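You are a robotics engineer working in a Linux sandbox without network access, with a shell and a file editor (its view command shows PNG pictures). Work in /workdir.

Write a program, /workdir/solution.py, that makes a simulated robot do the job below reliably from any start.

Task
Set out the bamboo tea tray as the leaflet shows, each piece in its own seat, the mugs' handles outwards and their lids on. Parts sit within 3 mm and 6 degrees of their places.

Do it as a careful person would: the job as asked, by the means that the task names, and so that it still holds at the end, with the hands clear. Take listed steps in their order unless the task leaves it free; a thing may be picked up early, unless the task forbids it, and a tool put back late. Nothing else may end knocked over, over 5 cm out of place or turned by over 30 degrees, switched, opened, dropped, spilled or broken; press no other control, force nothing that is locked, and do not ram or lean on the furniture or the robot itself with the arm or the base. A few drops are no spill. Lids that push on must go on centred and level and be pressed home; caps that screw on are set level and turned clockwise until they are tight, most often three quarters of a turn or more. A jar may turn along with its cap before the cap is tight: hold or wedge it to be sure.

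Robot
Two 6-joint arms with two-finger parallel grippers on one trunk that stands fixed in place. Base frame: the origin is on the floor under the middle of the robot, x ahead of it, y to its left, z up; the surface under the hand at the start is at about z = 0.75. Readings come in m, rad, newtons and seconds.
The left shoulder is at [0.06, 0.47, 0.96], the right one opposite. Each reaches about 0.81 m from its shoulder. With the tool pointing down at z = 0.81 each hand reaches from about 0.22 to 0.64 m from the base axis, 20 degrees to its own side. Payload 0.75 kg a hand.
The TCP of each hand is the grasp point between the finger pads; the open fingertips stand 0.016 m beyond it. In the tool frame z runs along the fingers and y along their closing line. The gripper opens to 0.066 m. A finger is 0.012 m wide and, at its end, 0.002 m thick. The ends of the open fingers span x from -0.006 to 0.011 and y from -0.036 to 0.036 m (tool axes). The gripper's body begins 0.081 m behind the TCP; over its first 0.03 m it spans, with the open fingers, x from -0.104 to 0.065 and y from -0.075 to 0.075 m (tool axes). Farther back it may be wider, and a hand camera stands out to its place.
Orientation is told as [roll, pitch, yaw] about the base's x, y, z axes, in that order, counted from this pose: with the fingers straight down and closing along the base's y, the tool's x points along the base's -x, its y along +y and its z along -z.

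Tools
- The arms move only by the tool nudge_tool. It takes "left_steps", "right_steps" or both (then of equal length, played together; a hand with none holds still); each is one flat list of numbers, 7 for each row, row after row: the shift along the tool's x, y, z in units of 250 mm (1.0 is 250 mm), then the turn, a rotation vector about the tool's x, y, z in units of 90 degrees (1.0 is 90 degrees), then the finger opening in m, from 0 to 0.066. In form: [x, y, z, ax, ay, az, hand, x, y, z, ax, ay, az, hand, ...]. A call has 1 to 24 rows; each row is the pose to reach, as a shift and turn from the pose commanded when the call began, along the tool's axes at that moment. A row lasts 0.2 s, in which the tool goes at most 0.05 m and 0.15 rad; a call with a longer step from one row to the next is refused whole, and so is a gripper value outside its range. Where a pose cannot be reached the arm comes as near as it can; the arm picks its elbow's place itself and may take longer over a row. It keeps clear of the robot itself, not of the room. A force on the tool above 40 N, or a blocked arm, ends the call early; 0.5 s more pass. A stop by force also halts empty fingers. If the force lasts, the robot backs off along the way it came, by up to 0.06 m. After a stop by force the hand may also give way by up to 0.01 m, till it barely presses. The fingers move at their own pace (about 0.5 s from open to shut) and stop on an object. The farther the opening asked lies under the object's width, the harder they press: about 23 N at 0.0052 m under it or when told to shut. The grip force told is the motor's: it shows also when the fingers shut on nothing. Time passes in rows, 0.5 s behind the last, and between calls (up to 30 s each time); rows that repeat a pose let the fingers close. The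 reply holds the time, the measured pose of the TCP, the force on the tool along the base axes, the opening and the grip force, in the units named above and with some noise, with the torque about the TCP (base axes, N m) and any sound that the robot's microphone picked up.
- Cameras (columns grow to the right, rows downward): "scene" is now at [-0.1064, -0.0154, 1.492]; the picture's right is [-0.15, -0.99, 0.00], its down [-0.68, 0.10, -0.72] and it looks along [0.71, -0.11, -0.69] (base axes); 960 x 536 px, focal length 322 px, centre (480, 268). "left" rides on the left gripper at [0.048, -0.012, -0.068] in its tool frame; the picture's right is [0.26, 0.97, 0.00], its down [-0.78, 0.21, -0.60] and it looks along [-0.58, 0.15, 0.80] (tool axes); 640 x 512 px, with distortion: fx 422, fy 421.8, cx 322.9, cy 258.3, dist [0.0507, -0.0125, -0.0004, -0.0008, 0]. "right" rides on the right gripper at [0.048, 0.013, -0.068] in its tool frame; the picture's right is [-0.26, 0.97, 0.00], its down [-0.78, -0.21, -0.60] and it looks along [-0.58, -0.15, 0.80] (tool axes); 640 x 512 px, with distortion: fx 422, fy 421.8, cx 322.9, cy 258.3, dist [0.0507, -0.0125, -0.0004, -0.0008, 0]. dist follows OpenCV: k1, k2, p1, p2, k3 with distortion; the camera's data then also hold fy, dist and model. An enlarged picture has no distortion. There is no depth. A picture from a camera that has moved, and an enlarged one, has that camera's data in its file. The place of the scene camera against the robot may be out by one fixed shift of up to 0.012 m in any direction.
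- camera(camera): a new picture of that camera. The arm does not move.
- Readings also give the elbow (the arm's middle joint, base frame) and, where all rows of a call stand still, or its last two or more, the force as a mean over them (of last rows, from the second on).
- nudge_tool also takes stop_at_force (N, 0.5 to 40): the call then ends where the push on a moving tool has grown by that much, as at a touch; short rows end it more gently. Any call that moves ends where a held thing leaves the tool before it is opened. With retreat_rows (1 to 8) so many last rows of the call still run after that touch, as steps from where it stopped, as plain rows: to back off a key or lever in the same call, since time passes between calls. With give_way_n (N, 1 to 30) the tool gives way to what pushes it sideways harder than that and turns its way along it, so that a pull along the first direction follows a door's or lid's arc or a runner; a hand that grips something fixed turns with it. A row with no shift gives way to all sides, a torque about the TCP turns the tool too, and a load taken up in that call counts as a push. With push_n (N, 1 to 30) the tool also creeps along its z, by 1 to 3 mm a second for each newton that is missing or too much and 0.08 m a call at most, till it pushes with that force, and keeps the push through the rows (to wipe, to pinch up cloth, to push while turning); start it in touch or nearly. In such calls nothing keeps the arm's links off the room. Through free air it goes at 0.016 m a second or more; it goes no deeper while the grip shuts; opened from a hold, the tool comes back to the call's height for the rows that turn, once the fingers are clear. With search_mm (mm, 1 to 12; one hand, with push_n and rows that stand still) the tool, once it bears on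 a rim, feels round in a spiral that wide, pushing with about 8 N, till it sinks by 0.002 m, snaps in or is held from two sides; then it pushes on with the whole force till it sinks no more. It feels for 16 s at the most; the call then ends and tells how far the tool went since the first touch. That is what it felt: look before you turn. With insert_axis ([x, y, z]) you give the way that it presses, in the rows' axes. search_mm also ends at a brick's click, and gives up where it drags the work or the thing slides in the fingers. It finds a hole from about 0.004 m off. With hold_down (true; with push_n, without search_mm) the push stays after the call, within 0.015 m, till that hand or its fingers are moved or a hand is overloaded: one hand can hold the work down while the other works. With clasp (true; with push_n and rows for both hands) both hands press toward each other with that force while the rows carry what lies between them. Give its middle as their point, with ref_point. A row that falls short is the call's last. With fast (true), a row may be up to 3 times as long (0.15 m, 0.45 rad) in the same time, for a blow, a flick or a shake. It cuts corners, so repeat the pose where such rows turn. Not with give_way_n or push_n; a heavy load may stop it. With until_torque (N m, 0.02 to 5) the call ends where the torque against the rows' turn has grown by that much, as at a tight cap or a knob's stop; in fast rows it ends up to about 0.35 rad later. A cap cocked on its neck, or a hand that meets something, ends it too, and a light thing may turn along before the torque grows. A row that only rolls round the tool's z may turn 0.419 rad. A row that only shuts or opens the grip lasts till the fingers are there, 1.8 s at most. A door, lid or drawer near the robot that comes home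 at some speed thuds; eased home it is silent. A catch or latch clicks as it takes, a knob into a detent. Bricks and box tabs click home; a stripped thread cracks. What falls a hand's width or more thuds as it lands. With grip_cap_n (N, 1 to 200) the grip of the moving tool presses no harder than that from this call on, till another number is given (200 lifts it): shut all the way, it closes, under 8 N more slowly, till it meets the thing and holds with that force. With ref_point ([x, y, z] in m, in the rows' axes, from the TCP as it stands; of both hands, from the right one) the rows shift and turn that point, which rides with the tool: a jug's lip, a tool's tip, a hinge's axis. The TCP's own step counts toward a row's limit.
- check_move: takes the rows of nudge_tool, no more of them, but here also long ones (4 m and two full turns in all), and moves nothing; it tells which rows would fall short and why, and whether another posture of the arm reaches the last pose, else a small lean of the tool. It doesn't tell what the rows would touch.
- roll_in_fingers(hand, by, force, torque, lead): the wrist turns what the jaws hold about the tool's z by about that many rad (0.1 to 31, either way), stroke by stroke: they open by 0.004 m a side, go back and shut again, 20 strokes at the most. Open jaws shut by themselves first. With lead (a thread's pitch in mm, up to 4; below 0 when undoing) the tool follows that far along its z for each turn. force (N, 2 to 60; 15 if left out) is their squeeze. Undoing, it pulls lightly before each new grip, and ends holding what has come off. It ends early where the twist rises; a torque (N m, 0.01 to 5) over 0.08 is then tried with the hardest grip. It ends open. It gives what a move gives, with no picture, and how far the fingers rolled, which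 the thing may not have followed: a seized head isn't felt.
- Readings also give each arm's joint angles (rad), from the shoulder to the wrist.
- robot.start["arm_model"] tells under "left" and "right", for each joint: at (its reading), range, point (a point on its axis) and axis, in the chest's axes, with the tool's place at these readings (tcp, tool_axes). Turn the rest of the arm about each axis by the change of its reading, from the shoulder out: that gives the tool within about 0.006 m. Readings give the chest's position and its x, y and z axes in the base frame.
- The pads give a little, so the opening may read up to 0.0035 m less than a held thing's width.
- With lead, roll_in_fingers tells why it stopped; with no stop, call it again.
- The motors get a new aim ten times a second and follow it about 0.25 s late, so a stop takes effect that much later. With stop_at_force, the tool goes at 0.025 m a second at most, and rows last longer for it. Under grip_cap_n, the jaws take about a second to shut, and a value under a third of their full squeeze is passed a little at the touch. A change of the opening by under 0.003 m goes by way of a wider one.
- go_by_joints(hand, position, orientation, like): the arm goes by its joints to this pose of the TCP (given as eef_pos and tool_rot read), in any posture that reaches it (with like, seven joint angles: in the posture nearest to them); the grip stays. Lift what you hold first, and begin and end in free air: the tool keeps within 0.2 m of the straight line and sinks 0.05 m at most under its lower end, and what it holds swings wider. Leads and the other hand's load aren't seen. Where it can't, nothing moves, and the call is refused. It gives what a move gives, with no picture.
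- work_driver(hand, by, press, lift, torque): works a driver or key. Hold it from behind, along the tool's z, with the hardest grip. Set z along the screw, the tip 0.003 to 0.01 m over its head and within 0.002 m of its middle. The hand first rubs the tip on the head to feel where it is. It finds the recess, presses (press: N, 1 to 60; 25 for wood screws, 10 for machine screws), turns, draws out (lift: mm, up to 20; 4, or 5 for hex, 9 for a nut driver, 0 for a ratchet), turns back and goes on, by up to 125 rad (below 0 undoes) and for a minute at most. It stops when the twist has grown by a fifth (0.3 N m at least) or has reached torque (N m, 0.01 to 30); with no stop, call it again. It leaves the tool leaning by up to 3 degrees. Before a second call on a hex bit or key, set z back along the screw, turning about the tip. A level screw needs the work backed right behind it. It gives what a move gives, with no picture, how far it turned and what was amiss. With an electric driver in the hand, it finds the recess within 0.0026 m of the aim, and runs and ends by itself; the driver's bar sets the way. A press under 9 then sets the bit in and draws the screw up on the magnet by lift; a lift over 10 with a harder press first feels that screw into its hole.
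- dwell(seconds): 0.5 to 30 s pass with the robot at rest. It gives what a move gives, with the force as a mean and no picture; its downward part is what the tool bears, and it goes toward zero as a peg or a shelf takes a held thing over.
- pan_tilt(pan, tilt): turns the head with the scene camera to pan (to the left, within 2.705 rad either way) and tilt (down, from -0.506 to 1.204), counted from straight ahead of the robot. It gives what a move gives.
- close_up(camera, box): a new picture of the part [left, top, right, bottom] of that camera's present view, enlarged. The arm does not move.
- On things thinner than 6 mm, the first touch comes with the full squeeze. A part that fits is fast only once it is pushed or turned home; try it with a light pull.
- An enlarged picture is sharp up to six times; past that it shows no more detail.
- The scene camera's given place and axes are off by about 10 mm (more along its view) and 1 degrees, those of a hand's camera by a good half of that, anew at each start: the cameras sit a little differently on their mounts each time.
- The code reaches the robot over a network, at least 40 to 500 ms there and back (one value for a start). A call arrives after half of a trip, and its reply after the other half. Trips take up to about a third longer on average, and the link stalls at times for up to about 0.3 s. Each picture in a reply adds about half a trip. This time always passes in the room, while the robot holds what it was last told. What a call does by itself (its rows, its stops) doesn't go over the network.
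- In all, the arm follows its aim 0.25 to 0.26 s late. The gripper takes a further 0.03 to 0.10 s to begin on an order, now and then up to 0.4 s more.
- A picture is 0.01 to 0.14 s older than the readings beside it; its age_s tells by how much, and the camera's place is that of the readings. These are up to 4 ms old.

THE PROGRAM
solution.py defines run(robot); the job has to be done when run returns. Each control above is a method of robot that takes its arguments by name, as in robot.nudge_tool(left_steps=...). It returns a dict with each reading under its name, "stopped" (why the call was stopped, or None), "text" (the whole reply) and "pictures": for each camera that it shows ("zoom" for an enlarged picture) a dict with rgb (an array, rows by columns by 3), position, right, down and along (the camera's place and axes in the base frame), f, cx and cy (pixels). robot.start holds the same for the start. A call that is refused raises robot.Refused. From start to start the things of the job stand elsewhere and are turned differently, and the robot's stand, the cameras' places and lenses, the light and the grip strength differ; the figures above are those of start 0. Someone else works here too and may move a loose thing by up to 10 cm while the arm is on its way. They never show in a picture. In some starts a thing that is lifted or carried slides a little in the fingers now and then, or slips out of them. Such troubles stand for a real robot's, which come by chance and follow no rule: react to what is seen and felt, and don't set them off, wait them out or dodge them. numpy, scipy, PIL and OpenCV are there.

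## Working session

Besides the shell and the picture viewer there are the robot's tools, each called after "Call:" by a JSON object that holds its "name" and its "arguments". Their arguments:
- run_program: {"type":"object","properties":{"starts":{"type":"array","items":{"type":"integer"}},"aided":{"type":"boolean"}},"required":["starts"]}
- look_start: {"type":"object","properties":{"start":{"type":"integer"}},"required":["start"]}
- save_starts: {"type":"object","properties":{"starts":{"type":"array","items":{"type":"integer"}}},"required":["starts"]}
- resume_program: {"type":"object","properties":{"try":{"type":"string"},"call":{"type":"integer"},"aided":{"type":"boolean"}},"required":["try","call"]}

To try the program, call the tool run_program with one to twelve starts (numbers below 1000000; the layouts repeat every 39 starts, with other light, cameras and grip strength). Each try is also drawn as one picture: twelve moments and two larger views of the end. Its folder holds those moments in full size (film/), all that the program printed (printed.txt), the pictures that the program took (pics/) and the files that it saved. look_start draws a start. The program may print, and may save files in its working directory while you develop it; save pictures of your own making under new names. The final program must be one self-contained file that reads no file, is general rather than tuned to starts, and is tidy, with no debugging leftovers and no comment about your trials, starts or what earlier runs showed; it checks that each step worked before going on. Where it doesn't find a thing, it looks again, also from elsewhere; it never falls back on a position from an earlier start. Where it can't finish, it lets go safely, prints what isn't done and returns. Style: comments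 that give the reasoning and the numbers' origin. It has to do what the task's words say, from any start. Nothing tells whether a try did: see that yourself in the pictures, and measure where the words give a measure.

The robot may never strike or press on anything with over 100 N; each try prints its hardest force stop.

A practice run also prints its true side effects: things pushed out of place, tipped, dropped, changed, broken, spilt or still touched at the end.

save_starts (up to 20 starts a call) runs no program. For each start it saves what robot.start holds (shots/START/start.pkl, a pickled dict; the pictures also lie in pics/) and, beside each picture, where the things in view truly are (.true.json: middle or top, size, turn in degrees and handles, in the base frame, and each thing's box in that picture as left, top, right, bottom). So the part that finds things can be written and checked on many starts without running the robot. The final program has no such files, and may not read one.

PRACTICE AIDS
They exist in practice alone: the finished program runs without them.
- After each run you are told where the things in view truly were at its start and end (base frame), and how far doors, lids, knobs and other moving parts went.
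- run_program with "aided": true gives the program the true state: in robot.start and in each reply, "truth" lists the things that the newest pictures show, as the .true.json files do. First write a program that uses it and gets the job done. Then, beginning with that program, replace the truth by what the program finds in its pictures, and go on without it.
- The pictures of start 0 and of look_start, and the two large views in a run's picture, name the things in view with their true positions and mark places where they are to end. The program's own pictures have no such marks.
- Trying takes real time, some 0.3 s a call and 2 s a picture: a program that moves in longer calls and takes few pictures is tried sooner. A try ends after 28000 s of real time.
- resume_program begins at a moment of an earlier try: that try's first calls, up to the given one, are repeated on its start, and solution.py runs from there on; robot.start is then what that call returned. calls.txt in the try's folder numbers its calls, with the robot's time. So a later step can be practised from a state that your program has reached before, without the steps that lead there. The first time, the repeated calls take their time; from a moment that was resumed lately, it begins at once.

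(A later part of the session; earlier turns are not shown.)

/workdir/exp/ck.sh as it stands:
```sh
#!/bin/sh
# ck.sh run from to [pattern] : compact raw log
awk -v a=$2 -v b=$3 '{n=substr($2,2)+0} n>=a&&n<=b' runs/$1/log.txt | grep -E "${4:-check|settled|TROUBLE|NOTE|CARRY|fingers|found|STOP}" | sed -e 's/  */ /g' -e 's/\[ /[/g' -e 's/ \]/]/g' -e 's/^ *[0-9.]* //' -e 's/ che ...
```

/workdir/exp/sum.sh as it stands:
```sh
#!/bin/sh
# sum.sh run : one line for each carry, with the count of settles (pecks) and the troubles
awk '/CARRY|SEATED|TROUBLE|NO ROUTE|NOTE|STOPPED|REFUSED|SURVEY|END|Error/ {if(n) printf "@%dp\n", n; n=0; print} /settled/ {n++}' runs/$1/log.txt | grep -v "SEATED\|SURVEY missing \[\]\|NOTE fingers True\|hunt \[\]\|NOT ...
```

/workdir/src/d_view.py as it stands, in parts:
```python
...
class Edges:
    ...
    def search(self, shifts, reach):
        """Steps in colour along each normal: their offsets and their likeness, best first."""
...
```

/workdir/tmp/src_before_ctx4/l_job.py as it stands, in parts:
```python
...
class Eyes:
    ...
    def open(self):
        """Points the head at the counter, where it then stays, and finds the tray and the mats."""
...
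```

```bash
cd /workdir && cat src/f_belief.py; sed -n 1,40p src/a_geom.py
```

```text
# --------------------------------------------------------------------------
# The estimate.  The hands lie degrees and millimetres from where they are read
# and the seats leave less than a millimetre, so one Kalman filter holds all
# that is uncertain: the arms' errors, the cameras' mounts and every pose.
# Each picture measures the things in it relative to its camera.
# --------------------------------------------------------------------------

def spreads(turns, shifts, about=np.zeros(3)):
    """The covariance of a pose that may turn about a point and shift by so much."""
    carry = np.eye(6)
    carry[3:, :3] = skew(about)
    sizes = np.concatenate([np.broadcast_to(turns, 3), np.broadcast_to(shifts, 3)])
    return carry * sizes ** 2 @ carry.T


class Belief:
    SIZE = 210  # 2 arms of 24 numbers; 3 cameras, 3 boards and 20 pieces of 6

    def __init__(self):
        self.cov = np.zeros((self.SIZE, self.SIZE))
        self.nodes, self.used = [], 0

    def claim(self, node, count):
        self.nodes.append(node)
        self.used += count
        return slice(self.used - count, self.used)

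    def reset(self, columns, cov):
        self.cov[columns] = self.cov[:, columns] = 0
        self.cov[columns, columns] = cov

    @staticmethod
    def link(camera, frame):
        """How a frame moves against a camera, along its own axes, as the estimate changes."""
        return np.linalg.solve(twist_map(frame.pose), frame.sway() - camera.sway())

    def doubt(self, camera, frame):
        link = self.link(camera, frame)
        return link @ self.cov @ link.T

    def absorb(self, camera, frame, fit, floor):
        """Takes in a fit; floor is the error that no number of edge points averages out."""
        seen = inv(camera.pose) @ fit.pose
        temper = np.linalg.inv(np.eye(6) + fit.info @ floor)
        info, pull = temper @ fit.info, temper @ fit.pull
        total = np.zeros(self.SIZE)
        for attempt in range(4):
            link = self.link(camera, frame)
            miss = six_of(inv(frame.pose) @ camera.pose @ seen) + link @ total
            carried = self.cov @ link.T
            gain = carried @ np.linalg.inv(np.eye(6) + info @ link @ carried)
            step = gain @ (info @ miss + pull) - total
            total += step
            settled = attempt == 3 or np.abs(step).max() < 0.002
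            if settled:
                self.cov -= gain @ info @ carried.T
                self.cov = (self.cov + self.cov.T) / 2
            for node in self.nodes:
                node.correct(step[node.columns])
            if settled:
                return


class Frame:
    """An uncertain pose that may ride on another."""

    def __init__(self, belief):
        self.belief, self.columns = belief, belief.claim(self, 6)
        self.parent, self.local = None, np.eye(4)

    @property
    def pose(self):
        return self.local if self.parent is None else self.parent.pose @ self.local

    def put(self, pose, cov, parent=None, beside=None):
        """Sets the pose, known to cov against the parent or else against the frame it was found beside."""
        self.parent = parent
        self.local = pose.copy() if parent is None else inv(parent.pose) @ pose
        self.belief.reset(self.columns, cov)
        if beside is not None and parent is None:
            link, whole = np.linalg.solve(twist_map(pose), beside.sway()), self.belief.cov
            whole[self.columns] += link @ whole
            whole[:, self.columns] += whole @ link.T

    def loosen(self, cov):
        self.belief.cov[self.columns, self.columns] += cov

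    def sway(self):
        """The twist of the frame for a change of each number of the estimate."""
        sway = np.zeros((6, Belief.SIZE)) if self.parent is None else self.parent.sway()
        sway[:, self.columns] += twist_map(self.pose)
        return sway

    def correct(self, step):
        """Moves the frame.  Its doubt stays put in space, lest a common shift seem measured."""
        if step.any():
            self.local = self.local @ small_pose(step)
            back, cov = twist_map(inv(small_pose(step))), self.belief.cov
            cov[self.columns] = back @ cov[self.columns]
            cov[:, self.columns] = cov[:, self.columns] @ back.T


class Thing(Frame):
    """A board or a piece.  It is `known` while pictures confirm its estimated pose."""

    veil = False

    def __init__(self, belief, kind):
        super().__init__(belief)
        self.kind, self.mesh, self.name = kind, kind.mesh, kind.name
        self.known = False
        self.merit = 0.0  # of the best fit by which it was told from other things
        self.misses = 0  # pictures in a row that should have shown it and did not
        self.lodged = False  # down in its seat, which leaves it little play
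        self.oriented = False  # its print or its handle has been seen, so no other turn would fit
        self.toppled = False  # by a single picture, which may mistake how it lies
        self.handled = False  # a hand has held it
        self.tried_grips = []  # since it was last set down as planned

    @property
    def middle(self):
        return apply(self.pose, self.mesh.middle)

    def slack(self, turns, shifts):
        return spreads(turns, shifts, self.mesh.middle)

    def nudge(self, mm):
        """The covariance of a push by about so many mm.

        Held, a thing slides along the pads and swivels about their closing line.  Level or
        seated, it mostly slides over its ground; propped up, it may move in any way.
        """
        size = mm * MM
        angle = size / max(self.mesh.radius, 30 * MM)
        if isinstance(self.parent, Linkage):
            frame, turns, shifts = self.parent.pose @ pose_of(pos=PAD), (0.35, 1, 0.35), (0.7, 0.15, 0.7)
        else:
            level = max(rest @ self.pose[2, :3] for rest in self.kind.rests) > np.cos(6 * DEG)
            rise = 0.02 if self.kind.is_board else 0.2 if level or self.lodged else 1
            frame, turns, shifts = pose_of(pos=self.middle), (rise, rise, 1), (1, 1, rise)
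        link = twist_map(inv(self.pose) @ frame)
        return link @ spreads(angle * np.array(turns), size * np.array(shifts)) @ link.T

    def put(self, pose, cov, parent=None, beside=None):
        super().put(pose, cov, parent, beside)
        self.known, self.misses, self.lodged = True, 0, False

    def forget(self):
        self.put(self.pose, self.nudge(3.0))
        self.known = self.oriented = False


class Linkage:
    """Where a hand truly is, given its joints' readings.

    Each joint has an offset and gives under the torque on it, the shoulder is mounted a
    little off, and a rest ("play") changes as the arm moves.  The spreads are those that
    came out of fitting this model to pictures of the tray from many postures.
    """

    OFFSET = np.array([1.2, 0.6, 0.6, 3.0, 1.8, 2.2]) * DEG
    GIVE = np.full(6, 0.005)  # rad per N m
    PLAY = np.array([0.9, 1.0, 1.2, 2.0, 2.0, 2.0]) * 1e-3
    MOUNT = np.repeat([0.003, 1.5 * MM], 3)

    def __init__(self, belief, side, joints):
        self.belief, self.side, self.columns = belief, side, belief.claim(self, 24)
        belief.reset(self.columns,
                     np.diag(np.concatenate([self.OFFSET, self.GIVE, self.PLAY, self.MOUNT]) ** 2))
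        self.errors = np.zeros((4, 6))
        self.joints, self.load = joints, 0.0
        self.correct(np.zeros(24))

    def at(self, joints):
        """The true pose at these readings, with the joints' axes, places and torques."""
        offset, give, play, mount = self.errors
        torques = weight_torques(*chain(self.side, joints), self.load)
        pose, axes, places = chain(self.side, joints + offset + give * torques + play)
        foot = pose_of(pos=SHOULDER[self.side])
        return foot @ small_pose(mount) @ inv(foot) @ pose, axes, places, torques

    def readings_for(self, pose):
        """The readings at which the hand truly has a pose, and the reach to spare."""
        offset, give, play, mount = self.errors
        foot = pose_of(pos=SHOULDER[self.side])
        angles, spare = joints_for(self.side, foot @ inv(small_pose(mount)) @ inv(foot) @ pose)
        joints = angles - offset - play
        return joints - give * weight_torques(*chain(self.side, joints), self.load), spare

    def correct(self, step):
        self.errors += step.reshape(4, 6)
        self.pose, self.axes, self.places, self.torques = self.at(self.joints)

    def sway(self):
        sway = np.zeros((6, Belief.SIZE))
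        twists = joint_twists(self.axes, self.places)
        sway[:, self.columns] = np.hstack([twists, twists * self.torques, twists,
                                           twist_map(pose_of(pos=SHOULDER[self.side]))])
        return sway

    def note(self, joints):
        """Takes a new reading; the play is forgotten the more, the farther the arm went."""
        travel = np.abs(joints - self.joints).max()
        kept = np.exp(-travel / 0.25 - min(travel / 0.1, 0.05))
        play = slice(self.columns.start + 12, self.columns.start + 18)
        cov = self.belief.cov
        cov[play] *= kept
        cov[:, play] *= kept
        cov[play, play] += np.diag((1 - kept ** 2) * self.PLAY ** 2)
        self.errors[2] *= kept
        self.joints = joints
        self.correct(np.zeros(24))
import collections
import contextlib
import copy
import functools
import itertools

import cv2
import numpy as np
from scipy.spatial import Delaunay
from scipy.spatial.transform import Rotation

MM = 0.001
DEG = np.pi / 180
X, Y, Z = np.eye(3)
TABLE_Z = 0.75
SIDES = ("left", "right")


# --------------------------------------------------------------------------
# Rigid motions.  A pose is a 4x4 matrix; a twist is (turn, shift) in the base
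# frame, so that a point p moves by turn x p + shift.
# --------------------------------------------------------------------------

def turn(vector):
    return cv2.Rodrigues(np.asarray(vector, float))[0]


def turn_vector(rot):
    return Rotation.from_matrix(rot).as_rotvec()


def turn_angle(a, b):
    """The angle between the orientations of two poses."""
    return float(np.arccos(np.clip((np.sum(a[:3, :3] * b[:3, :3]) - 1) / 2, -1, 1)))


def pose_of(rot=None, pos=None):
    pose = np.eye(4)
    if rot is not None:
        pose[:3, :3] = rot
```

```bash
cd /workdir && W=170 sh exp/sum.sh 020_start32 | tail -40; grep -n "votes" runs/020_start32/log.txt | head
```

```text
c918 green carton [609 -230 790] R2 w43 40>40 seat drop 15 @1p
c987 TROUBLE in slide_tray the tray is not where it should be
c996 tray asked 39 slid -59 [-58 -0 0]
c1022 tray asked 19 slid -50 [-49 -5 0]
c1052 tray asked 10 slid -44 [-43 -8 0]
c1052 spoon [487 292 763] tilt 1 L2 w6 20>20 @2p
c1106 spoon [629 326 770] tilt 3 L6 w6 10>10 relay [467 141 766]
c1118 STOPPED stopped in row 9 (Lhand): the held thing Lthe tool; the commanded pose is now the measured one
c1118 TROUBLE in move stopped in row 9 (Lhand): the held thing Lthe tool; the commanded pose is now the measured one
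c1132 spoon [634 327 769] tilt 1 L6 w6 10>10 relay [472 129 766]
c1155 spoon [471 128 772] tilt 1 L3 w6 40>40
c1166 STOPPED stopped in row 9 (Lhand): the held thing Lthe tool; the commanded pose is now the measured one
c1166 TROUBLE in move stopped in row 9 (Lhand): the held thing Lthe tool; the commanded pose is now the measured one
c1175 spoon [467 126 771] tilt 1 L3 w6 41>40 @2p
c1217 mug [689 407 801] tilt 1 L2 w6 40>40 @1p
c1276 mug [717 231 800] L3 w6 40>40 @1p
c1328 infuser [393 414 787] tilt 19 L1 w56 31>50 @1p
c1374 infuser [569 249 790] L0 w56 10>10 @1p
c1418 lid [391 223 769] tilt 14 L1 w16 39>50 @1p
c1452 lid [627 539 764] L0 w16 10>10 @1p
c1519 SURVEY missing ['lid']
c1519 votes org+7 cof+4 cof+5 sug+6 sug+5 div+3 div+2 mil+4 mil+5 red+7 yel+7 gre+6 spo+7 spo+6 mug+5 mug+6 inf+10 inf+5 lid+5 lid-2
c1519 plan NO ROUTE ['lid']
c1526 SURVEY missing ['lid']
c1526 hunt ['lid'] (..1)
c1614 votes org+7 cof+7 cof+6 sug+7 sug+6 div+2 div+2 mil+3 mil+5 red+7 yel+7 gre+6 spo+6 spo+5 mug+5 mug+5 inf+6 inf+0 lid+3 lid+0
c1614 plan NO ROUTE ['lid']
c1614 clearing None.0
c1614 uncovering None (..1)
c1621 hunt ['lid'] (..1)
c1682 clearing None.0
c1682 uncovering None (..3)
c1789 votes org+7 cof+4 cof+5 sug+5 sug+4 div+2 div+1 mil+3 mil+5 red+6 yel+7 gre+6 spo+6 spo+6 mug+5 mug+4 inf+7 inf-1 lid+4 lid+0 (..1)
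c1789 clearing None.0
c1789 uncovering None (..3)
c1863 clearing None.0
c1863 uncovering None (..2)
 if _S['t'] > _S.get('limit', 1e9) or os.path.exists('/workdir/STOP'): raise SystemError('time limit')
SystemError: time limit
c1875 END
1909:2621.7 c1519 NOTE votes org+7 cof+4 cof+5 sug+6 sug+5 div+3 div+2 mil+4 mil+5 red+7 yel+7 gre+6 spo+7 spo+6 mug+5 mug+6 inf+10 inf+5 lid+5 lid-2
1998:2848.7 c1614 NOTE votes org+7 cof+7 cof+6 sug+7 sug+6 div+2 div+2 mil+3 mil+5 red+7 yel+7 gre+6 spo+6 spo+5 mug+5 mug+5 inf+6 inf+0 lid+3 lid+0
2155:3267.9 c1789 NOTE votes org+7 cof+4 cof+5 sug+5 sug+4 div+2 div+1 mil+3 mil+5 red+6 yel+7 gre+6 spo+6 spo+6 mug+5 mug+4 inf+7 inf-1 lid+4 lid+0
```

```bash
cd /workdir && cat src/g_search.py; sed -n '/^class Fit/,$p' src/d_view.py
```

```text
# --------------------------------------------------------------------------
# Finding things whose place is not known.  Colour tells where to try, outlines
# of the ways a thing can lie are slid over these spots, and the best are fitted.
# --------------------------------------------------------------------------

# Each paint's two hue numbers and their scatter, measured inside fitted outlines.
# The first three are the backdrop, by which a camera's colour cast is judged.
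HUES = {COUNTER: (0.26, 0.06, 0.06, 0.025), BAMBOO: (0.49, 0.11, 0.08, 0.03),
        FELT: (-0.28, 0.06, 0.05, 0.025), WOOD: (0.60, -0.035, 0.2, 0.04),
        CHINA: (0.02, 0.03, 0.10, 0.025), FOIL: (-0.66, 0.03, 0.12, 0.04),
        RED: (0.74, -0.32, 0.18, 0.08), YELLOW: (0.92, 0.35, 0.15, 0.07),
        GREEN: (-0.05, 0.46, 0.12, 0.10)}
# Leans in degrees, each with the number of directions to try it in: upright,
# then lying or propped on a mat's edge, then propped on anything.
LEANS = ([(0, 1)], [(0, 1), (16, 6)], [(32, 9), (50, 12)])


@functools.cache
def stances(kind, stage):
    """The orientations to try for a thing at a stage of the search."""
    if kind.is_board:
        return [turn(a * Z) for a in np.arange(-30, 31, 3) * DEG]
    step = min(13 * MM / kind.mesh.radius, 20 * DEG) * (1.5 if stage == 2 else 1.0)
    yaws = np.linspace(0, 2 * np.pi, 2 * round(np.pi / step), endpoint=False)
    found = {}
    for rest, (lean, count) in itertools.product(kind.rests[:1 if stage == 0 else 9], LEANS[stage]):
        for way, yaw in itertools.product(np.arange(count) * 2 * np.pi / count, yaws):
            rot = turn(lean * DEG * (turn(way * Z) @ X)) @ turn(yaw * Z) @ upright_turn(rest)
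            if kind.spins == 0 or kind.twins:
                key = 4 * rot[:, 2]
            elif kind.name in ("spoon", "organiser"):  # a long thing's roll hardly shows
                key = np.concatenate([rest, 7 * rot[:, kind.spins - 1]])
            else:
                key = 4 * np.concatenate([np.outer(axis, axis).ravel() for axis in rot.T])
            found.setdefault(tuple(np.round(key, 0) + 0.0), rot)
    return list(found.values())


def silhouette(view, bodies):
    """The pixels that some bodies cover."""
    mask = np.zeros(view.size[::-1], np.uint8)
    for body in bodies:
        points, triangles = apply(body.pose, body.mesh.points), body.mesh.triangles
        corners = np.round(view.pixels(points).clip(-9e3, 9e3)).astype(np.int32)[triangles]
        shown = (view.local(points)[triangles, 2].min(axis=1) > 0.003) & np.all(
            (corners.max(axis=1) >= 0) & (corners.min(axis=1) < view.size), axis=1)
        for triangle in corners[shown]:
            cv2.fillConvexPoly(mask, triangle, 1)
    return mask


def widened(mask, pixels):
    return cv2.dilate(mask, np.ones((2 * pixels + 1,) * 2, np.uint8))


class Search:
    """One picture, made ready for looking for things in it."""

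    WAYS = 8  # directions of edges

    def __init__(self, view, scene):
        self.view, self.scene = view, scene
        light, hue = brightness_and_hue(log_colour(cv2.GaussianBlur(view.soft, (0, 0), 0.5)))
        grid = np.moveaxis(np.indices(view.size // 4), 0, -1).swapaxes(0, 1) * 4 + 1.5
        foot, top = (view.on_level(grid, TABLE_Z + z) for z in (0, 70 * MM))
        area = scene.on_counter(foot) | scene.on_counter(top) & (foot[..., 0] > top[..., 0] - 0.1)
        area &= view.rays(grid) @ view.pose[2, :3] < 0
        self.free = cv2.resize(area.astype(np.uint8), view.size, interpolation=cv2.INTER_NEAREST) > 0
        self.cover([body for body in scene.bodies() if body not in scene.boards])
        self.explained = np.zeros(self.free.shape, np.uint8)
        for board in scene.boards:
            if board.known:
                u, v = np.round(Edges(view, board, [], 2.0, 3000).pixels).astype(int).T
                self.explained[v, u] = 1
        self.explained = widened(self.explained, 2)
        hue = (hue - self.colour_cast(hue[self.free][::7])).astype(np.float32)
        near = np.array([1 / (1 + ((hue[..., 0] - a) / wide) ** 2 / 3
                              + ((hue[..., 1] - b) / narrow) ** 2 / 3) ** 4
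                         for a, b, wide, narrow in HUES.values()])
        self.paints = dict(zip(HUES, (near / (near.sum(axis=0) + 0.005)).astype(np.float16)))
        layers = np.dstack([light, 1.6 * hue]).astype(np.float32)
        dx, dy = (cv2.Sobel(layers, cv2.CV_32F, k, 1 - k) / 4 for k in (1, 0))
        steps = np.array([np.sum((float(np.cos(a)) * dx + float(np.sin(a)) * dy) ** 2, axis=-1)
                          for a in np.arange(self.WAYS) * np.pi / self.WAYS])
        strongest = steps.max(axis=0) + 1e-9
        self.steps = (255 * (steps / strongest) ** 4 * strongest / (strongest + 0.07 ** 2)).astype(np.uint8)

    @staticmethod
    def colour_cast(hues):
        """The least shift that brings the most pixels onto the backdrop's hues."""
        counts = np.histogram2d(*hues.T, bins=(200, 100), range=((-1, 1), (-0.5, 0.5)))[0]
        counts = np.sqrt(cv2.GaussianBlur(counts, (0, 0), 1.5, sigmaY=3) / max(len(hues), 1))
        i, j = np.mgrid[-22:23, -12:13]
        score = sum(counts[i + round(100 * a) + 100, j + round(100 * b) + 50]
                    for a, b, _, _ in list(HUES.values())[:3]) * np.exp(-(i ** 2 + j ** 2) / 900)
        return (np.array([i.flat[score.argmax()], j.flat[score.argmax()]]) + 0.5) / 100

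    def cover(self, bodies):
        self.free &= widened(silhouette(self.view, bodies), 1) == 0

    def paint_of(self, colours):
        return sum(self.paints[colour].astype(np.float32) for colour in colours) * self.free

    def painted(self, kind, pose):
        """How much more of a thing's colour there is inside its outline than just outside."""
        inside = silhouette(self.view, [Body(kind.mesh, pose)])
        around = (widened(inside, 5) > widened(inside, 2)) & self.free
        paint, shown = self.paint_of(kind.colours), (inside > 0) & self.free
        return (paint[shown].sum() / max(shown.sum(), 0.3 * inside.sum(), 1)
                - paint[around].sum() / max(around.sum(), 1))

    def spots(self, kind, most):
        """Pixels about which there is much of a thing's colour, each with its promise."""
        view = self.view
        scale = view.focal / np.linalg.norm(view.on_level(view.centre, TABLE_Z + kind.mesh.middle[2])
                                            - view.pose[:3, 3])
        shrink = max(1.0, scale * kind.girth / 6)
        reach = scale * kind.mesh.radius / shrink
        for colour in kind.colours:
            paint = cv2.resize(self.paint_of([colour]), None, fx=1 / shrink, fy=1 / shrink,
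                               interpolation=cv2.INTER_AREA)
            # Colour that goes on far beyond the thing's size belongs to something larger.
            paint = (cv2.GaussianBlur(paint, (0, 0), 0.25 * scale * kind.girth / shrink)
                     - (not kind.is_board) * cv2.GaussianBlur(paint, (0, 0), reach))
            for _ in range(most):
                _, top, _, at = cv2.minMaxLoc(paint)
                if top < 0.13:
                    break
                cv2.circle(paint, at, round(reach), 0, -1)
                pixel = np.minimum((np.array(at) + 0.5) * shrink, view.size - 1)
                whole = view.inside(pixel, 0.7 * reach * shrink)
                yield top * (1.0 if whole else 0.5) * (1.0 if colour == kind.colours[0] else 0.6), pixel

    def resting(self, kind, rot, pixel):
        """The pose in which a thing lies on what is under it, with its middle at a pixel."""
        middle = rot @ kind.mesh.middle
        height = TABLE_Z + middle[2] - (kind.skin @ rot[2]).min()
        height -= self.scene.gap(kind, pose_of(rot, self.view.on_level(pixel, height) - middle))
        return pose_of(rot, self.view.on_level(pixel, height) - middle)

    def guesses(self, kind, spot, stage):
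        """The best few poses about a spot, by how their outlines and colour suit the picture."""
        view = self.view
        level = self.resting(kind, np.eye(3), spot)
        radius = view.focal * kind.mesh.radius / view.local(apply(level, kind.mesh.middle))[2]
        pitch, half = max(radius / 22, 1.0), 56  # a window about the spot, one cell per pitch
        width = 2 * half + 1
        warp = np.column_stack([pitch * np.eye(2), spot - half * pitch])

        def window(image):
            cut = cv2.warpAffine(image, warp, (width, width),
                                 flags=cv2.INTER_NEAREST | cv2.WARP_INVERSE_MAP)
            return cv2.GaussianBlur(cut.astype(np.float32), (0, 0), 0.8)

        def cells(points):
            return (np.round((view.pixels(points) - spot) / pitch).clip(-35, 35).astype(int)
                    + half) @ [1, width]

        steps = np.ravel([window(widened(step, round(pitch / 2))) for step in self.steps]) / 255
        paint = window(self.paint_of(kind.colours)).ravel()
        shifts = np.array([(u, v) for u in range(-20, 21) for v in range(-20, 21)
                           if u * u + v * v < 400 and (u + v) % 2 == 0])
        moves, inner, scored = shifts @ [1, width], kind.skin[::len(kind.skin) // 30], []
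        for rot in stances(kind, stage):
            middle = rot @ kind.mesh.middle
            height = level[2, 3] + middle[2] - (kind.skin @ rot[2]).min()
            pose = pose_of(rot, view.on_level(spot, height) - middle)
            points, normals = outline_points(view, Body(kind.mesh, pose), 2.0, 70)
            if len(points) > 10:
                ways = np.round(np.arctan2(normals[:, 1], normals[:, 0]) * self.WAYS / np.pi)
                edge = cells(points) + ways.astype(int) % self.WAYS * width ** 2
                score = (steps[edge[:, None] + moves].mean(axis=0)
                         + 0.5 * paint[cells(apply(pose, inner))[:, None] + moves].mean(axis=0))
                scored.append((score.max(), rot, spot + pitch * shifts[score.argmax()]))
        scored.sort(key=lambda entry: -entry[0])
        chosen = [(rot, pixel) for _, rot, pixel in scored if rot[2, 2] > 0.9][:1]
        for _, rot, pixel in scored:
            if len(chosen) < 2 + 2 * stage and all(kind.apart(rot, r) > 25 * DEG for r, _ in chosen):
                chosen.append((rot, pixel))
        return [self.resting(kind, rot, pixel) for rot, pixel in chosen]

    def tried(self, kind, pose, prior):
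        """A fit, with a merit that also asks for the right colour and for room to lie there."""
        link = np.linalg.solve(twist_map(pose), self.view.camera.sway())
        if not self.scene.tray.known:  # till then the camera's own place is in doubt too
            prior = prior + link @ self.scene.belief.cov @ link.T
        fit = Fit(self.view, kind.mesh, pose, prior, self.scene.bodies())
        fit.view, fit.merit = self.view, 0.0
        if fit.support > 0.3 and self.scene.has_room(kind, fit.pose):
            u, v = np.round(fit.pixels).clip(0, self.view.size - 1).astype(int).T
            fresh = 1 - np.average(self.explained[v, u], weights=fit.confirmed)
            whole = self.view.inside(self.view.pixels(apply(fit.pose, kind.skin))).mean()
            fit.merit = fit.support * np.prod(np.clip(
                [self.painted(kind, fit.pose) / kind.plain, 0.55 + fit.count / fit.total,
                 1.4 * fresh, 0.1 + whole + 0.4 * kind.is_board], 0, 1))
        return fit

    def best(self, kind, spot, stage):
        """The fit about a spot that explains the most of the picture's edges."""
        prior = spreads(7 * DEG, 3 * MM, kind.mesh.middle)
        if kind.is_board:
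            prior = spreads([0.005, 0.005, 0.04], [8 * MM, 8 * MM, 2 * MM])
        elif stage == 0:
            prior = spreads(np.array([1.5, 1.5, 7]) * DEG, np.array([3, 3, 1.5]) * MM, kind.mesh.middle)
        fits = [self.tried(kind, pose, prior) for pose in self.guesses(kind, spot, stage)]
        best = max(fits, key=Fit.evidence, default=None)
        if best and best.merit > 0.45:
            fits += [self.tried(kind, best.pose @ twin, prior) for twin in kind.twins]
        return max(fits, key=Fit.evidence, default=None)
class Fit:
    """A body's pose fitted to one view, starting from a guess with a covariance in its own axes.

    support: the share of its visible edges that the picture confirms, with the right colours.
    presence: the same, or in any colours less the 0.12 that these gain by chance, if that is more.
    info, pull: curvature and slope of the picture's likelihood at the fitted pose.
    """

    FEWEST = 14  # edge points; fewer say nothing about a body

    def __init__(self, view, mesh, pose, prior, others):
        self.pose, self.support, self.presence = pose, 0.0, 0.0
        self.offset, self.info = np.zeros(6), np.zeros((6, 6))
        stiffness = np.linalg.inv(prior)
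        doubt = prior
        for attempt in range(5):
            edges = Edges(view, Body(mesh, self.pose), others)
            self.count, self.total = len(edges), edges.total
            if self.count < self.FEWEST:
                self.support = 0.0
                return
            own = twist_map(self.pose)
            slopes = edges.gradients(edges.normals) @ own
            step = np.zeros(6)
            if attempt == 0:
                step, doubt = self.slide(edges, own, prior)
            step = self.settle(edges, slopes, step, doubt, stiffness)
            self.offset += step
            self.pose = self.pose @ small_pose(step)
            moved = np.abs(slopes @ step).max()
            if moved < 1.5:
                break
            doubt = prior * min(1.0, (0.3 * moved) ** 2 / np.sum(slopes @ prior * slopes, axis=1).mean())
        self.pull = stiffness @ self.offset
        self.presence = max(self.support, edges.outlined(slopes @ step).mean() - 0.12)

    def score(self):
        """Confirmed edge points less a charge for all, so that hiding some gains nothing."""
        return (self.presence - 0.3) * self.count / max(self.total, 1)

    def evidence(self):
        """How much of the picture a found thing explains; most things stand upright."""
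        return (self.merit - 0.35) * self.count / max(self.total / 500, 1) * (1.3 if self.pose[2, 2] > 0.85 else 1.0)

    @staticmethod
    def slide(edges, own, prior):
        """Where the guess is vague, first finds the shift of the whole outline."""
        across = np.array([edges.gradients(np.tile(way, (len(edges), 1))).mean(axis=0)
                           for way in np.eye(2)]) @ own
        spread = across @ prior @ across.T
        if np.diag(spread).max() < 2.5 ** 2:
            return np.zeros(6), prior
        shift, pitch = edges.best_shift(spread)
        gain = prior @ across.T @ np.linalg.inv(spread + pitch ** 2 * np.eye(2))
        return gain @ shift, prior - gain @ across @ prior

    def settle(self, edges, slopes, step, doubt, stiffness):
        """Pairs points with steps in colour, ever more narrowly, and solves for the pose."""
        own = twist_map(self.pose)
        shifts = np.column_stack([edges.gradients(np.tile(way, (len(edges), 1))) @ own @ step
                                  for way in np.eye(2)])
        spread = np.sqrt(np.sum(slopes @ doubt * slopes, axis=1))
        edges.search(shifts, int(min(2.5 * np.percentile(spread + 0.8 * edges.tolerance, 85), 24)))
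        # Errors of model and blur run alike along an edge: some 60 points count, to half a pixel.
        worth = min(1.0, 60 / len(edges)) / (0.5 * edges.tolerance) ** 2
        for narrowing in 0.65 ** np.arange(8):
            width = np.hypot(narrowing * spread, 0.7 * edges.tolerance)
            offsets, trust = edges.matches(slopes @ step, width)
            weighted = slopes.T * trust * worth * (0.7 * edges.tolerance / width)
            self.info = weighted @ slopes
            step = np.linalg.solve(self.info + stiffness, weighted @ offsets - stiffness @ self.offset)
        self.confirmed, self.pixels = edges.confirmed(slopes @ step), edges.pixels + shifts
        self.support = self.confirmed.mean()
        return step
```

```bash
cd /workdir && grep -h "TEXT" runs/020_*/log.txt runs/018_*/log.txt | sed -e 's/^ *[0-9.]* c[0-9]* //' -e 's/[0-9.]\+/N/g' | sort | uniq -c | sort -rn | head; grep -n -B6 -A3 "did not follow" runs/020_start38/log.txt | cut -c1-220; grep -n -B4 -A2 "did not follow" runs/020_start102/log.txt | cut -c1-220; grep -h "see" runs/020_start34/log.txt | tail -12 | cut -c1-330
```

```text
    164 TEXT stops so far: N, the hardest at N N
      6 TEXT stopped in row N (left hand): the held thing left the tool; the commanded pose is now the measured one
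      2 TEXT stops so far: N, the hardest at N N | stopped in row N (left hand): the force on the tool passed its limit at N N (the readings are from after the stop); the commanded pose is now the measured one
      1 TEXT stopped in row N (right hand): the held thing left the tool; the commanded pose is now the measured one
934-1453.4 c723   see 723_left lefmat:0.81 tra:0.86 mug:0.79 inf:0.76 lid:0.86 sugsti:0.75 grecar:0.72
935-1459.7 c724    move l pace 30.0 miss [ -9.5  -1.  -20.7] dq [-30.9  12.1  70.4   0.2 -76.5  70. ] F [-2.8  1.9 -2.3] w 65.6
936-1459.7 c725   see 725_left lefmat:0.79 mug:0.74 inf:0.83 lid:0.78
937-1467.6 c727    move l pace 30.0 miss [-27.8  -6.9 -20.8] dq [-92.8   0.5  80.7  -1.4 -77.1   1.4] F [ 0.1 -1.1 -2.5] w 65.6
938-1467.6 c728   see 728_left tra:0.84 lefmat:0.98 lid:0.83 grecar:0.89 inf:0.71
939-1467.6 c728   found green carton 0.90 [216.9 -14.6 780.3] tilt 0 
940:1472.0 c729 TROUBLE in move the left arm did not follow
941-1472.0 c729 RECOVER
942-1473.6 c730    move l pace 10.0 miss [ 0.8  1.7 -1.1] dq [ 3.6  2.2  0.1 -1.6  5.2 -2.1] F [ 1.8 -3.4 -3.2] w 65.6
943-1479.5 c732    move l pace 30.0 miss [ 2.7 -3.3  1.9] dq [-59.2  11.8 -14.5  34.    6.  -60.7] F [-1.5  0.1 -2.6] w 65.6
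--
970-    try: r = f(self, *a, **k)
971-             ~^^^^^^^^^^^^^^^
972-  File "solution.py", line 1964, in move
973-    self.play(aims + aims[-1:] + [self.aim_for(path[-1], np.zeros(6))])
974-    ~~~~~~~~~^^^^^^^^^^^^^^^^^^^^^^^^^^^^^^^^^^^^^^^^^^^^^^^^^^^^^^^^^^
975-  File "solution.py", line 1929, in play
976:    raise Trouble(reply["stopped"] or f"the {self.side} arm did not follow")
977:<run_path>.Trouble: the left arm did not follow
978-
979-During handling of the above exception, another exception occurred:
980-
1557-2550.9 c1285    move l pace 10.0 miss [-0.1  0.6 -0.7] dq [-0.1  1.9 -2.2  1.5  3.3  3.9] F [-4.8  2.6 -0.3] w 16.8
1558-2552.5 c1286    fingers l asked 0.0 read 7.2
1559-2555.0 c1287    move l pace 5.0 miss [-0.4 -0.2 -1.6] dq [-0.  -0.   4.8  3.  -3.8 -2.2] F [-5.7  2.5 -2.1] w 6.6
1560-2555.0 c1287  put_down
1561:2560.9 c1288 TROUBLE in move the left arm did not follow
1562-2560.9 c1288 RECOVER
1563-2562.4 c1289    move l pace 10.0 miss [  3.1   0.3 -34.8] dq [ 0.  46.5  1.7  5.1  8.8 -6.8] F [11.5 -3.9 -0.8] w 6.6
1823.4 c1066   see 1066_left tra:0.81 org:0.81 sugsti:0.82 spo:0.86 spo:0.71 cofsti:0.88 cofsti:0.72 redcar:0.86 sugsti:0.76 yelcar:0.81 rigmat:0.97 grecar:0.83 mil:0.84 mil:0.90 lefmat:1.00
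1828.9 c1068   see 1068_left tra:0.79 org:0.74 rigmat:0.91 spo:0.84 mug:0.71 redcar:0.83 yelcar:0.80 grecar:0.85 inf:0.56 div:0.74 mil:0.95 mil:0.96 lid:0.82
1833.2 c1070   see 1070_left tra:0.79 rigmat:0.93 mug:0.74 inf:0.64 lid:0.72 grecar:0.94 org:0.83 div:0.85 mil:0.94 mil:0.93 yelcar:0.78
1838.3 c1072   see 1072_left tra:0.84 rigmat:0.94 mug:0.73 spo:0.86 inf:0.58 lid:0.84 grecar:0.85 org:0.81 mil:0.95 mil:0.94 spo:0.92
1842.7 c1074   see 1074_left tra:0.83 rigmat:0.95 org:0.77 spo:0.95 spo:0.85 mug:0.71 mug:0.93 lid:0.76 inf:0.98 redcar:0.86 sugsti:0.84 inf:0.36! yelcar:0.67 grecar:0.85 lid:0.90 mil:0.95 mil:0.93
1846.4 c1076   see 1076_left tra:0.83 mug:0.74 rigmat:0.72 org:0.82 spo:0.83 mug:0.65 inf:0.67 spo:0.80 lid:0.73 sugsti:0.84 inf:0.47! redcar:0.80 yelcar:0.82 lid:0.91 grecar:0.84 lefmat:0.92 mil:0.90 mil:0.98
1853.8 c1082   see 1080_zoom tra:0.92 lefmat:0.84 rigmat:0.86 org:0.79 mug:0.84 mug:0.79 spo:0.99 spo:0.96 inf:0.78 inf:0.79 sugsti:0.82 sugsti:0.85 cofsti:0.86 cofsti:0.82 redcar:0.83 yelcar:0.82 grecar:0.84 lid:0.83 lid:0.88 div:0.78 div:0.71 mil:0.98 mil:0.95
1853.8 c1082   see 1081_zoom lefmat:0.85 tra:0.89 mug:0.82 inf:0.68 sugsti:0.77 sugsti:0.84 cofsti:0.86 cofsti:0.90 lid:0.80 redcar:0.85 org:0.76
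1853.8 c1082   see 1082_zoom rigmat:0.90 tra:0.93 mug:0.76 spo:0.97 inf:0.71 grecar:0.85 lid:0.88 org:0.75 div:0.59 mil:0.93 mil:0.96 yelcar:0.85
1853.8 c1082   see 1080_zoom tra:0.92 lefmat:0.84 rigmat:0.86 org:0.76 mug:0.83 mug:0.78 spo:0.98 spo:0.96 inf:0.69 inf:0.75 sugsti:0.84 sugsti:0.83 cofsti:0.86 cofsti:0.82 redcar:0.84 yelcar:0.83 grecar:0.84 lid:0.82 lid:0.90 div:0.76 div:0.61 mil:0.96 mil:0.98
1853.8 c1082   see 1081_zoom lefmat:0.85 tra:0.90 mug:0.80 inf:0.70 sugsti:0.81 sugsti:0.77 cofsti:0.86 cofsti:0.86 lid:0.80 redcar:0.86 org:0.76
1853.8 c1082   see 1082_zoom rigmat:0.90 tra:0.93 mug:0.76 spo:0.97 inf:0.69 grecar:0.84 lid:0.88 org:0.75 div:0.59 mil:0.95 mil:0.97 yelcar:0.85
```

```bash
cd /workdir && cat > tmp/miss.py <<'E'
import re,glob,numpy as np
rows=[]
for f in sorted(glob.glob('runs/01[78]_*/log.txt')+glob.glob('runs/020_*/log.txt')):
    for l in open(f):
        m=re.search(r'c(\d+)\s+move (\w) pace ([\d.]+) miss \[(.*?)\] dq \[(.*?)\]',l)
        if m: rows.append((f.split('/')[1],int(m[1]),float(m[3]),np.array(m[4].split(),float),np.array(m[5].split(),float)))
for pace in (30,10):
    r=[x for x in rows if x[2]==pace]; d=np.array([np.linalg.norm(x[3]) for x in r])
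    print(pace,len(r),np.percentile(d,[50,90,99,99.7]).round(1))
    for i in np.argsort(-d)[:22]: print('  ',r[i][0],r[i][1],r[i][3],r[i][4])
E
python3 tmp/miss.py; sh exp/ck.sh 020_start38 715 728 move
```

```text
30 3503 [1.3 2.5 4.9 9.1]
   020_start38 727 [-27.8  -6.9 -20.8] [-92.8   0.5  80.7  -1.4 -77.1   1.4]
   020_start38 722 [-12.6  -0.1 -23. ] [-52.8   0.   83.7  -0.4 -78.2  56.7]
   020_start38 724 [ -9.5  -1.  -20.7] [-30.9  12.1  70.4   0.2 -76.5  70. ]
   020_start23 607 [ -8.6   0.5 -15.5] [ 21.5   4.4  55.2   4.9 -52.7  15. ]
   020_start23 603 [ -5.7  -1.9 -15.7] [ 18.7 -15.2  60.1   0.8 -53.9   6.8]
   017_start7 1547 [ 5.9  0.8 15.4] [ -4.8 -16.9  -8.    1.   -3.3   3.8]
   020_start23 609 [ -7.1   1.  -14.6] [  9.7  37.7  32.2   6.7 -67.7  -4.4]
   020_start23 618 [ -6.9  -0.6 -14.2] [ -9.7 -30.4  68.9   3.  -32.2 -10.9]
   020_start23 605 [ -7.6   1.1 -13.6] [ 13.9  -6.1  51.9   0.7 -41.2  10.3]
   018_start22 712 [ 4.3 -8.2 -3.2] [-110.7   24.3   -4.5   54.2    4.3 -102.5]
   017_start16 242 [ 2.1 -1.9  9. ] [ -0.1 -14.5  -5.5  -1.1  -1.5   4.5]
   017_start7 1022 [-0.8  0.4 -8.8] [ -0.5   9.7  12.6   1.8 -12.6  -3.2]
   020_start32 792 [1.5 0.8 8.5] [  1.5 -12.4  -1.1   2.2   4.1  -0.2]
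   018_start31 541 [ 0.2 -1.6 -7.6] [ -1.4   2.8  18.    0.2 -13.9  -3.2]
   017_start7 1304 [1.  0.1 7.4] [ -2.5 -10.5   0.6   7.1   3.5  -2. ]
   017_start7 294 [0.1 0.9 7.1] [  0.   -8.1  -5.1  12.4   3.9 -15. ]
   020_start23 846 [ 2.7 -0.7  5.9] [ -2.2  -3.8 -13.3  -7.7   9.5   6. ]
   020_start32 1127 [ 4.4  0.6 -4.7] [-13.2  29.5  -1.5  11.4   1.5  -3.6]
   020_start32 1491 [-0.3 -0.1  6.3] [-0.7 -9.1 -2.8 -0.2  7.1 -0.1]
   018_start23 249 [0.6 0.4 6.1] [ 0.1 -9.9  3.9  0.4 -3.5  0.4]
   018_start31 309 [1.9 2.5 5.2] [ -1.2   6.9 -30.5   7.8  11.6 -14. ]
   017_start7 1008 [-2.1  0.8 -5.5] [  0.1 -12.9  43.    0.2 -16.6   7.1]
10 4887 [1.3 2.9 5.2 8. ]
   020_start102 1289 [  3.1   0.3 -34.8] [ 0.  46.5  1.7  5.1  8.8 -6.8]
   018_start22 709 [ -1.1   1.3 -31.9] [-1.4 62.4 -8.8  3.2  7.2 -8.8]
   018_start24 1041 [ -1.9   1.  -21.7] [ 1.  30.6 -8.7 -0.9 15.3  3.4]
   020_start32 1124 [ -4.4   1.2 -20.9] [-0.1 30.2  9.7  0.2 -3.9  5.3]
   017_start7 1540 [ 9.3 -1.4 18.7] [-10.8 -18.3 -13.7  -0.   -1.9  12.5]
   020_start23 617 [ -6.3   0.3 -13.5] [  5.1  30.4  32.4   4.6 -59.1  -3.8]
   020_start23 612 [ -6.3   0.8 -13. ] [  6.7  37.1  26.2   9.7 -65.  -13. ]
   020_start33 56 [ -3.3  -3.1 -12.7] [ 0.5 22.7  2.3  0.1  4.2 -1.3]
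   020_start32 1168 [ -2.9   3.2 -11.4] [ 0.8 13.3 13.6 -5.1 -5.4  3.1]
   020_start23 614 [ -3.9   0.3 -11. ] [  3.8  28.2  22.3   6.7 -59.9  -7.3]
   018_start23 272 [ -2.4  -1.2 -10.3] [ -1.    5.4  18.9  20.8  -7.2 -22.3]
   020_start23 615 [-3.8  0.8 -9.9] [  6.6  21.2  24.    6.7 -59.1  -4.4]
   018_start23 261 [-0.9 -1.3 -9.5] [  0.4   4.6  17.9   5.2 -12.6  -1.7]
   020_start69 1100 [-2.1  0.7 -9.2] [-0.3 18.4  4.7  0.9 -1.1  1.1]
   017_start16 133 [-1.9 -1.9 -8.1] [ -0.4   0.5  25.2   5.9 -17.4  -8.9]
   018_start28 331 [-1.2 -2.6 -7.2] [-0.4 -2.7 23.4 -4.4 -8.5  2.9]
   017_start7 921 [-2.8  1.4 -6.9] [ 1.7  7.1  9.2 -0.2  1.5  7.8]
   018_start23 260 [-0.5 -1.1 -7.3] [  0.6   2.7  15.1   1.5 -11.2  -1.8]
   018_start31 318 [0.6 0.4 7.3] [ -0.5 -11.2  -0.7   1.6   3.7  -2.1]
   017_start3 177 [0.6 0.6 7.2] [ 0.1 -6.9 -8.4  5.4  8.2 -6.2]
   018_start26 906 [ 1.  -0.7  7.1] [ 0.1 -8.7 -6.5  0.1  7.  -0.7]
   017_start16 73 [0.6 0.1 7.1] [ -0.7 -14.2   5.9  -0.1   2.7   1.3]
c716 move r pace 30.0 miss [-2.1 1.4 -0.7] dq [5.1 -0.9 4. 0.9 -1.1 1.8] F [3.4 0.9 -0.4] w 66.0
c718 move r pace 30.0 miss [-1.8 -0.4 -0.3] dq [0.7 -4.4 7.4 0.6 -2.6 1.7] F [3.6 1.3 -2.1] w 66.0
c720 move r pace 30.0 miss [-2. 0.1 -1.] dq [-2.8 -3.1 5.4 1.8 4. -1.] F [3.8 0.4 4.6] w 66.0
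c722 move l pace 30.0 miss [-12.6 -0.1 -23.] dq [-52.8 0. 83.7 -0.4 -78.2 56.7] F [5.5 -1.2 2.] w 65.6
c724 move l pace 30.0 miss [-9.5 -1. -20.7] dq [-30.9 12.1 70.4 0.2 -76.5 70.] F [-2.8 1.9 -2.3] w 65.6
c727 move l pace 30.0 miss [-27.8 -6.9 -20.8] dq [-92.8 0.5 80.7 -1.4 -77.1 1.4] F [0.1 -1.1 -2.5] w 65.6
```

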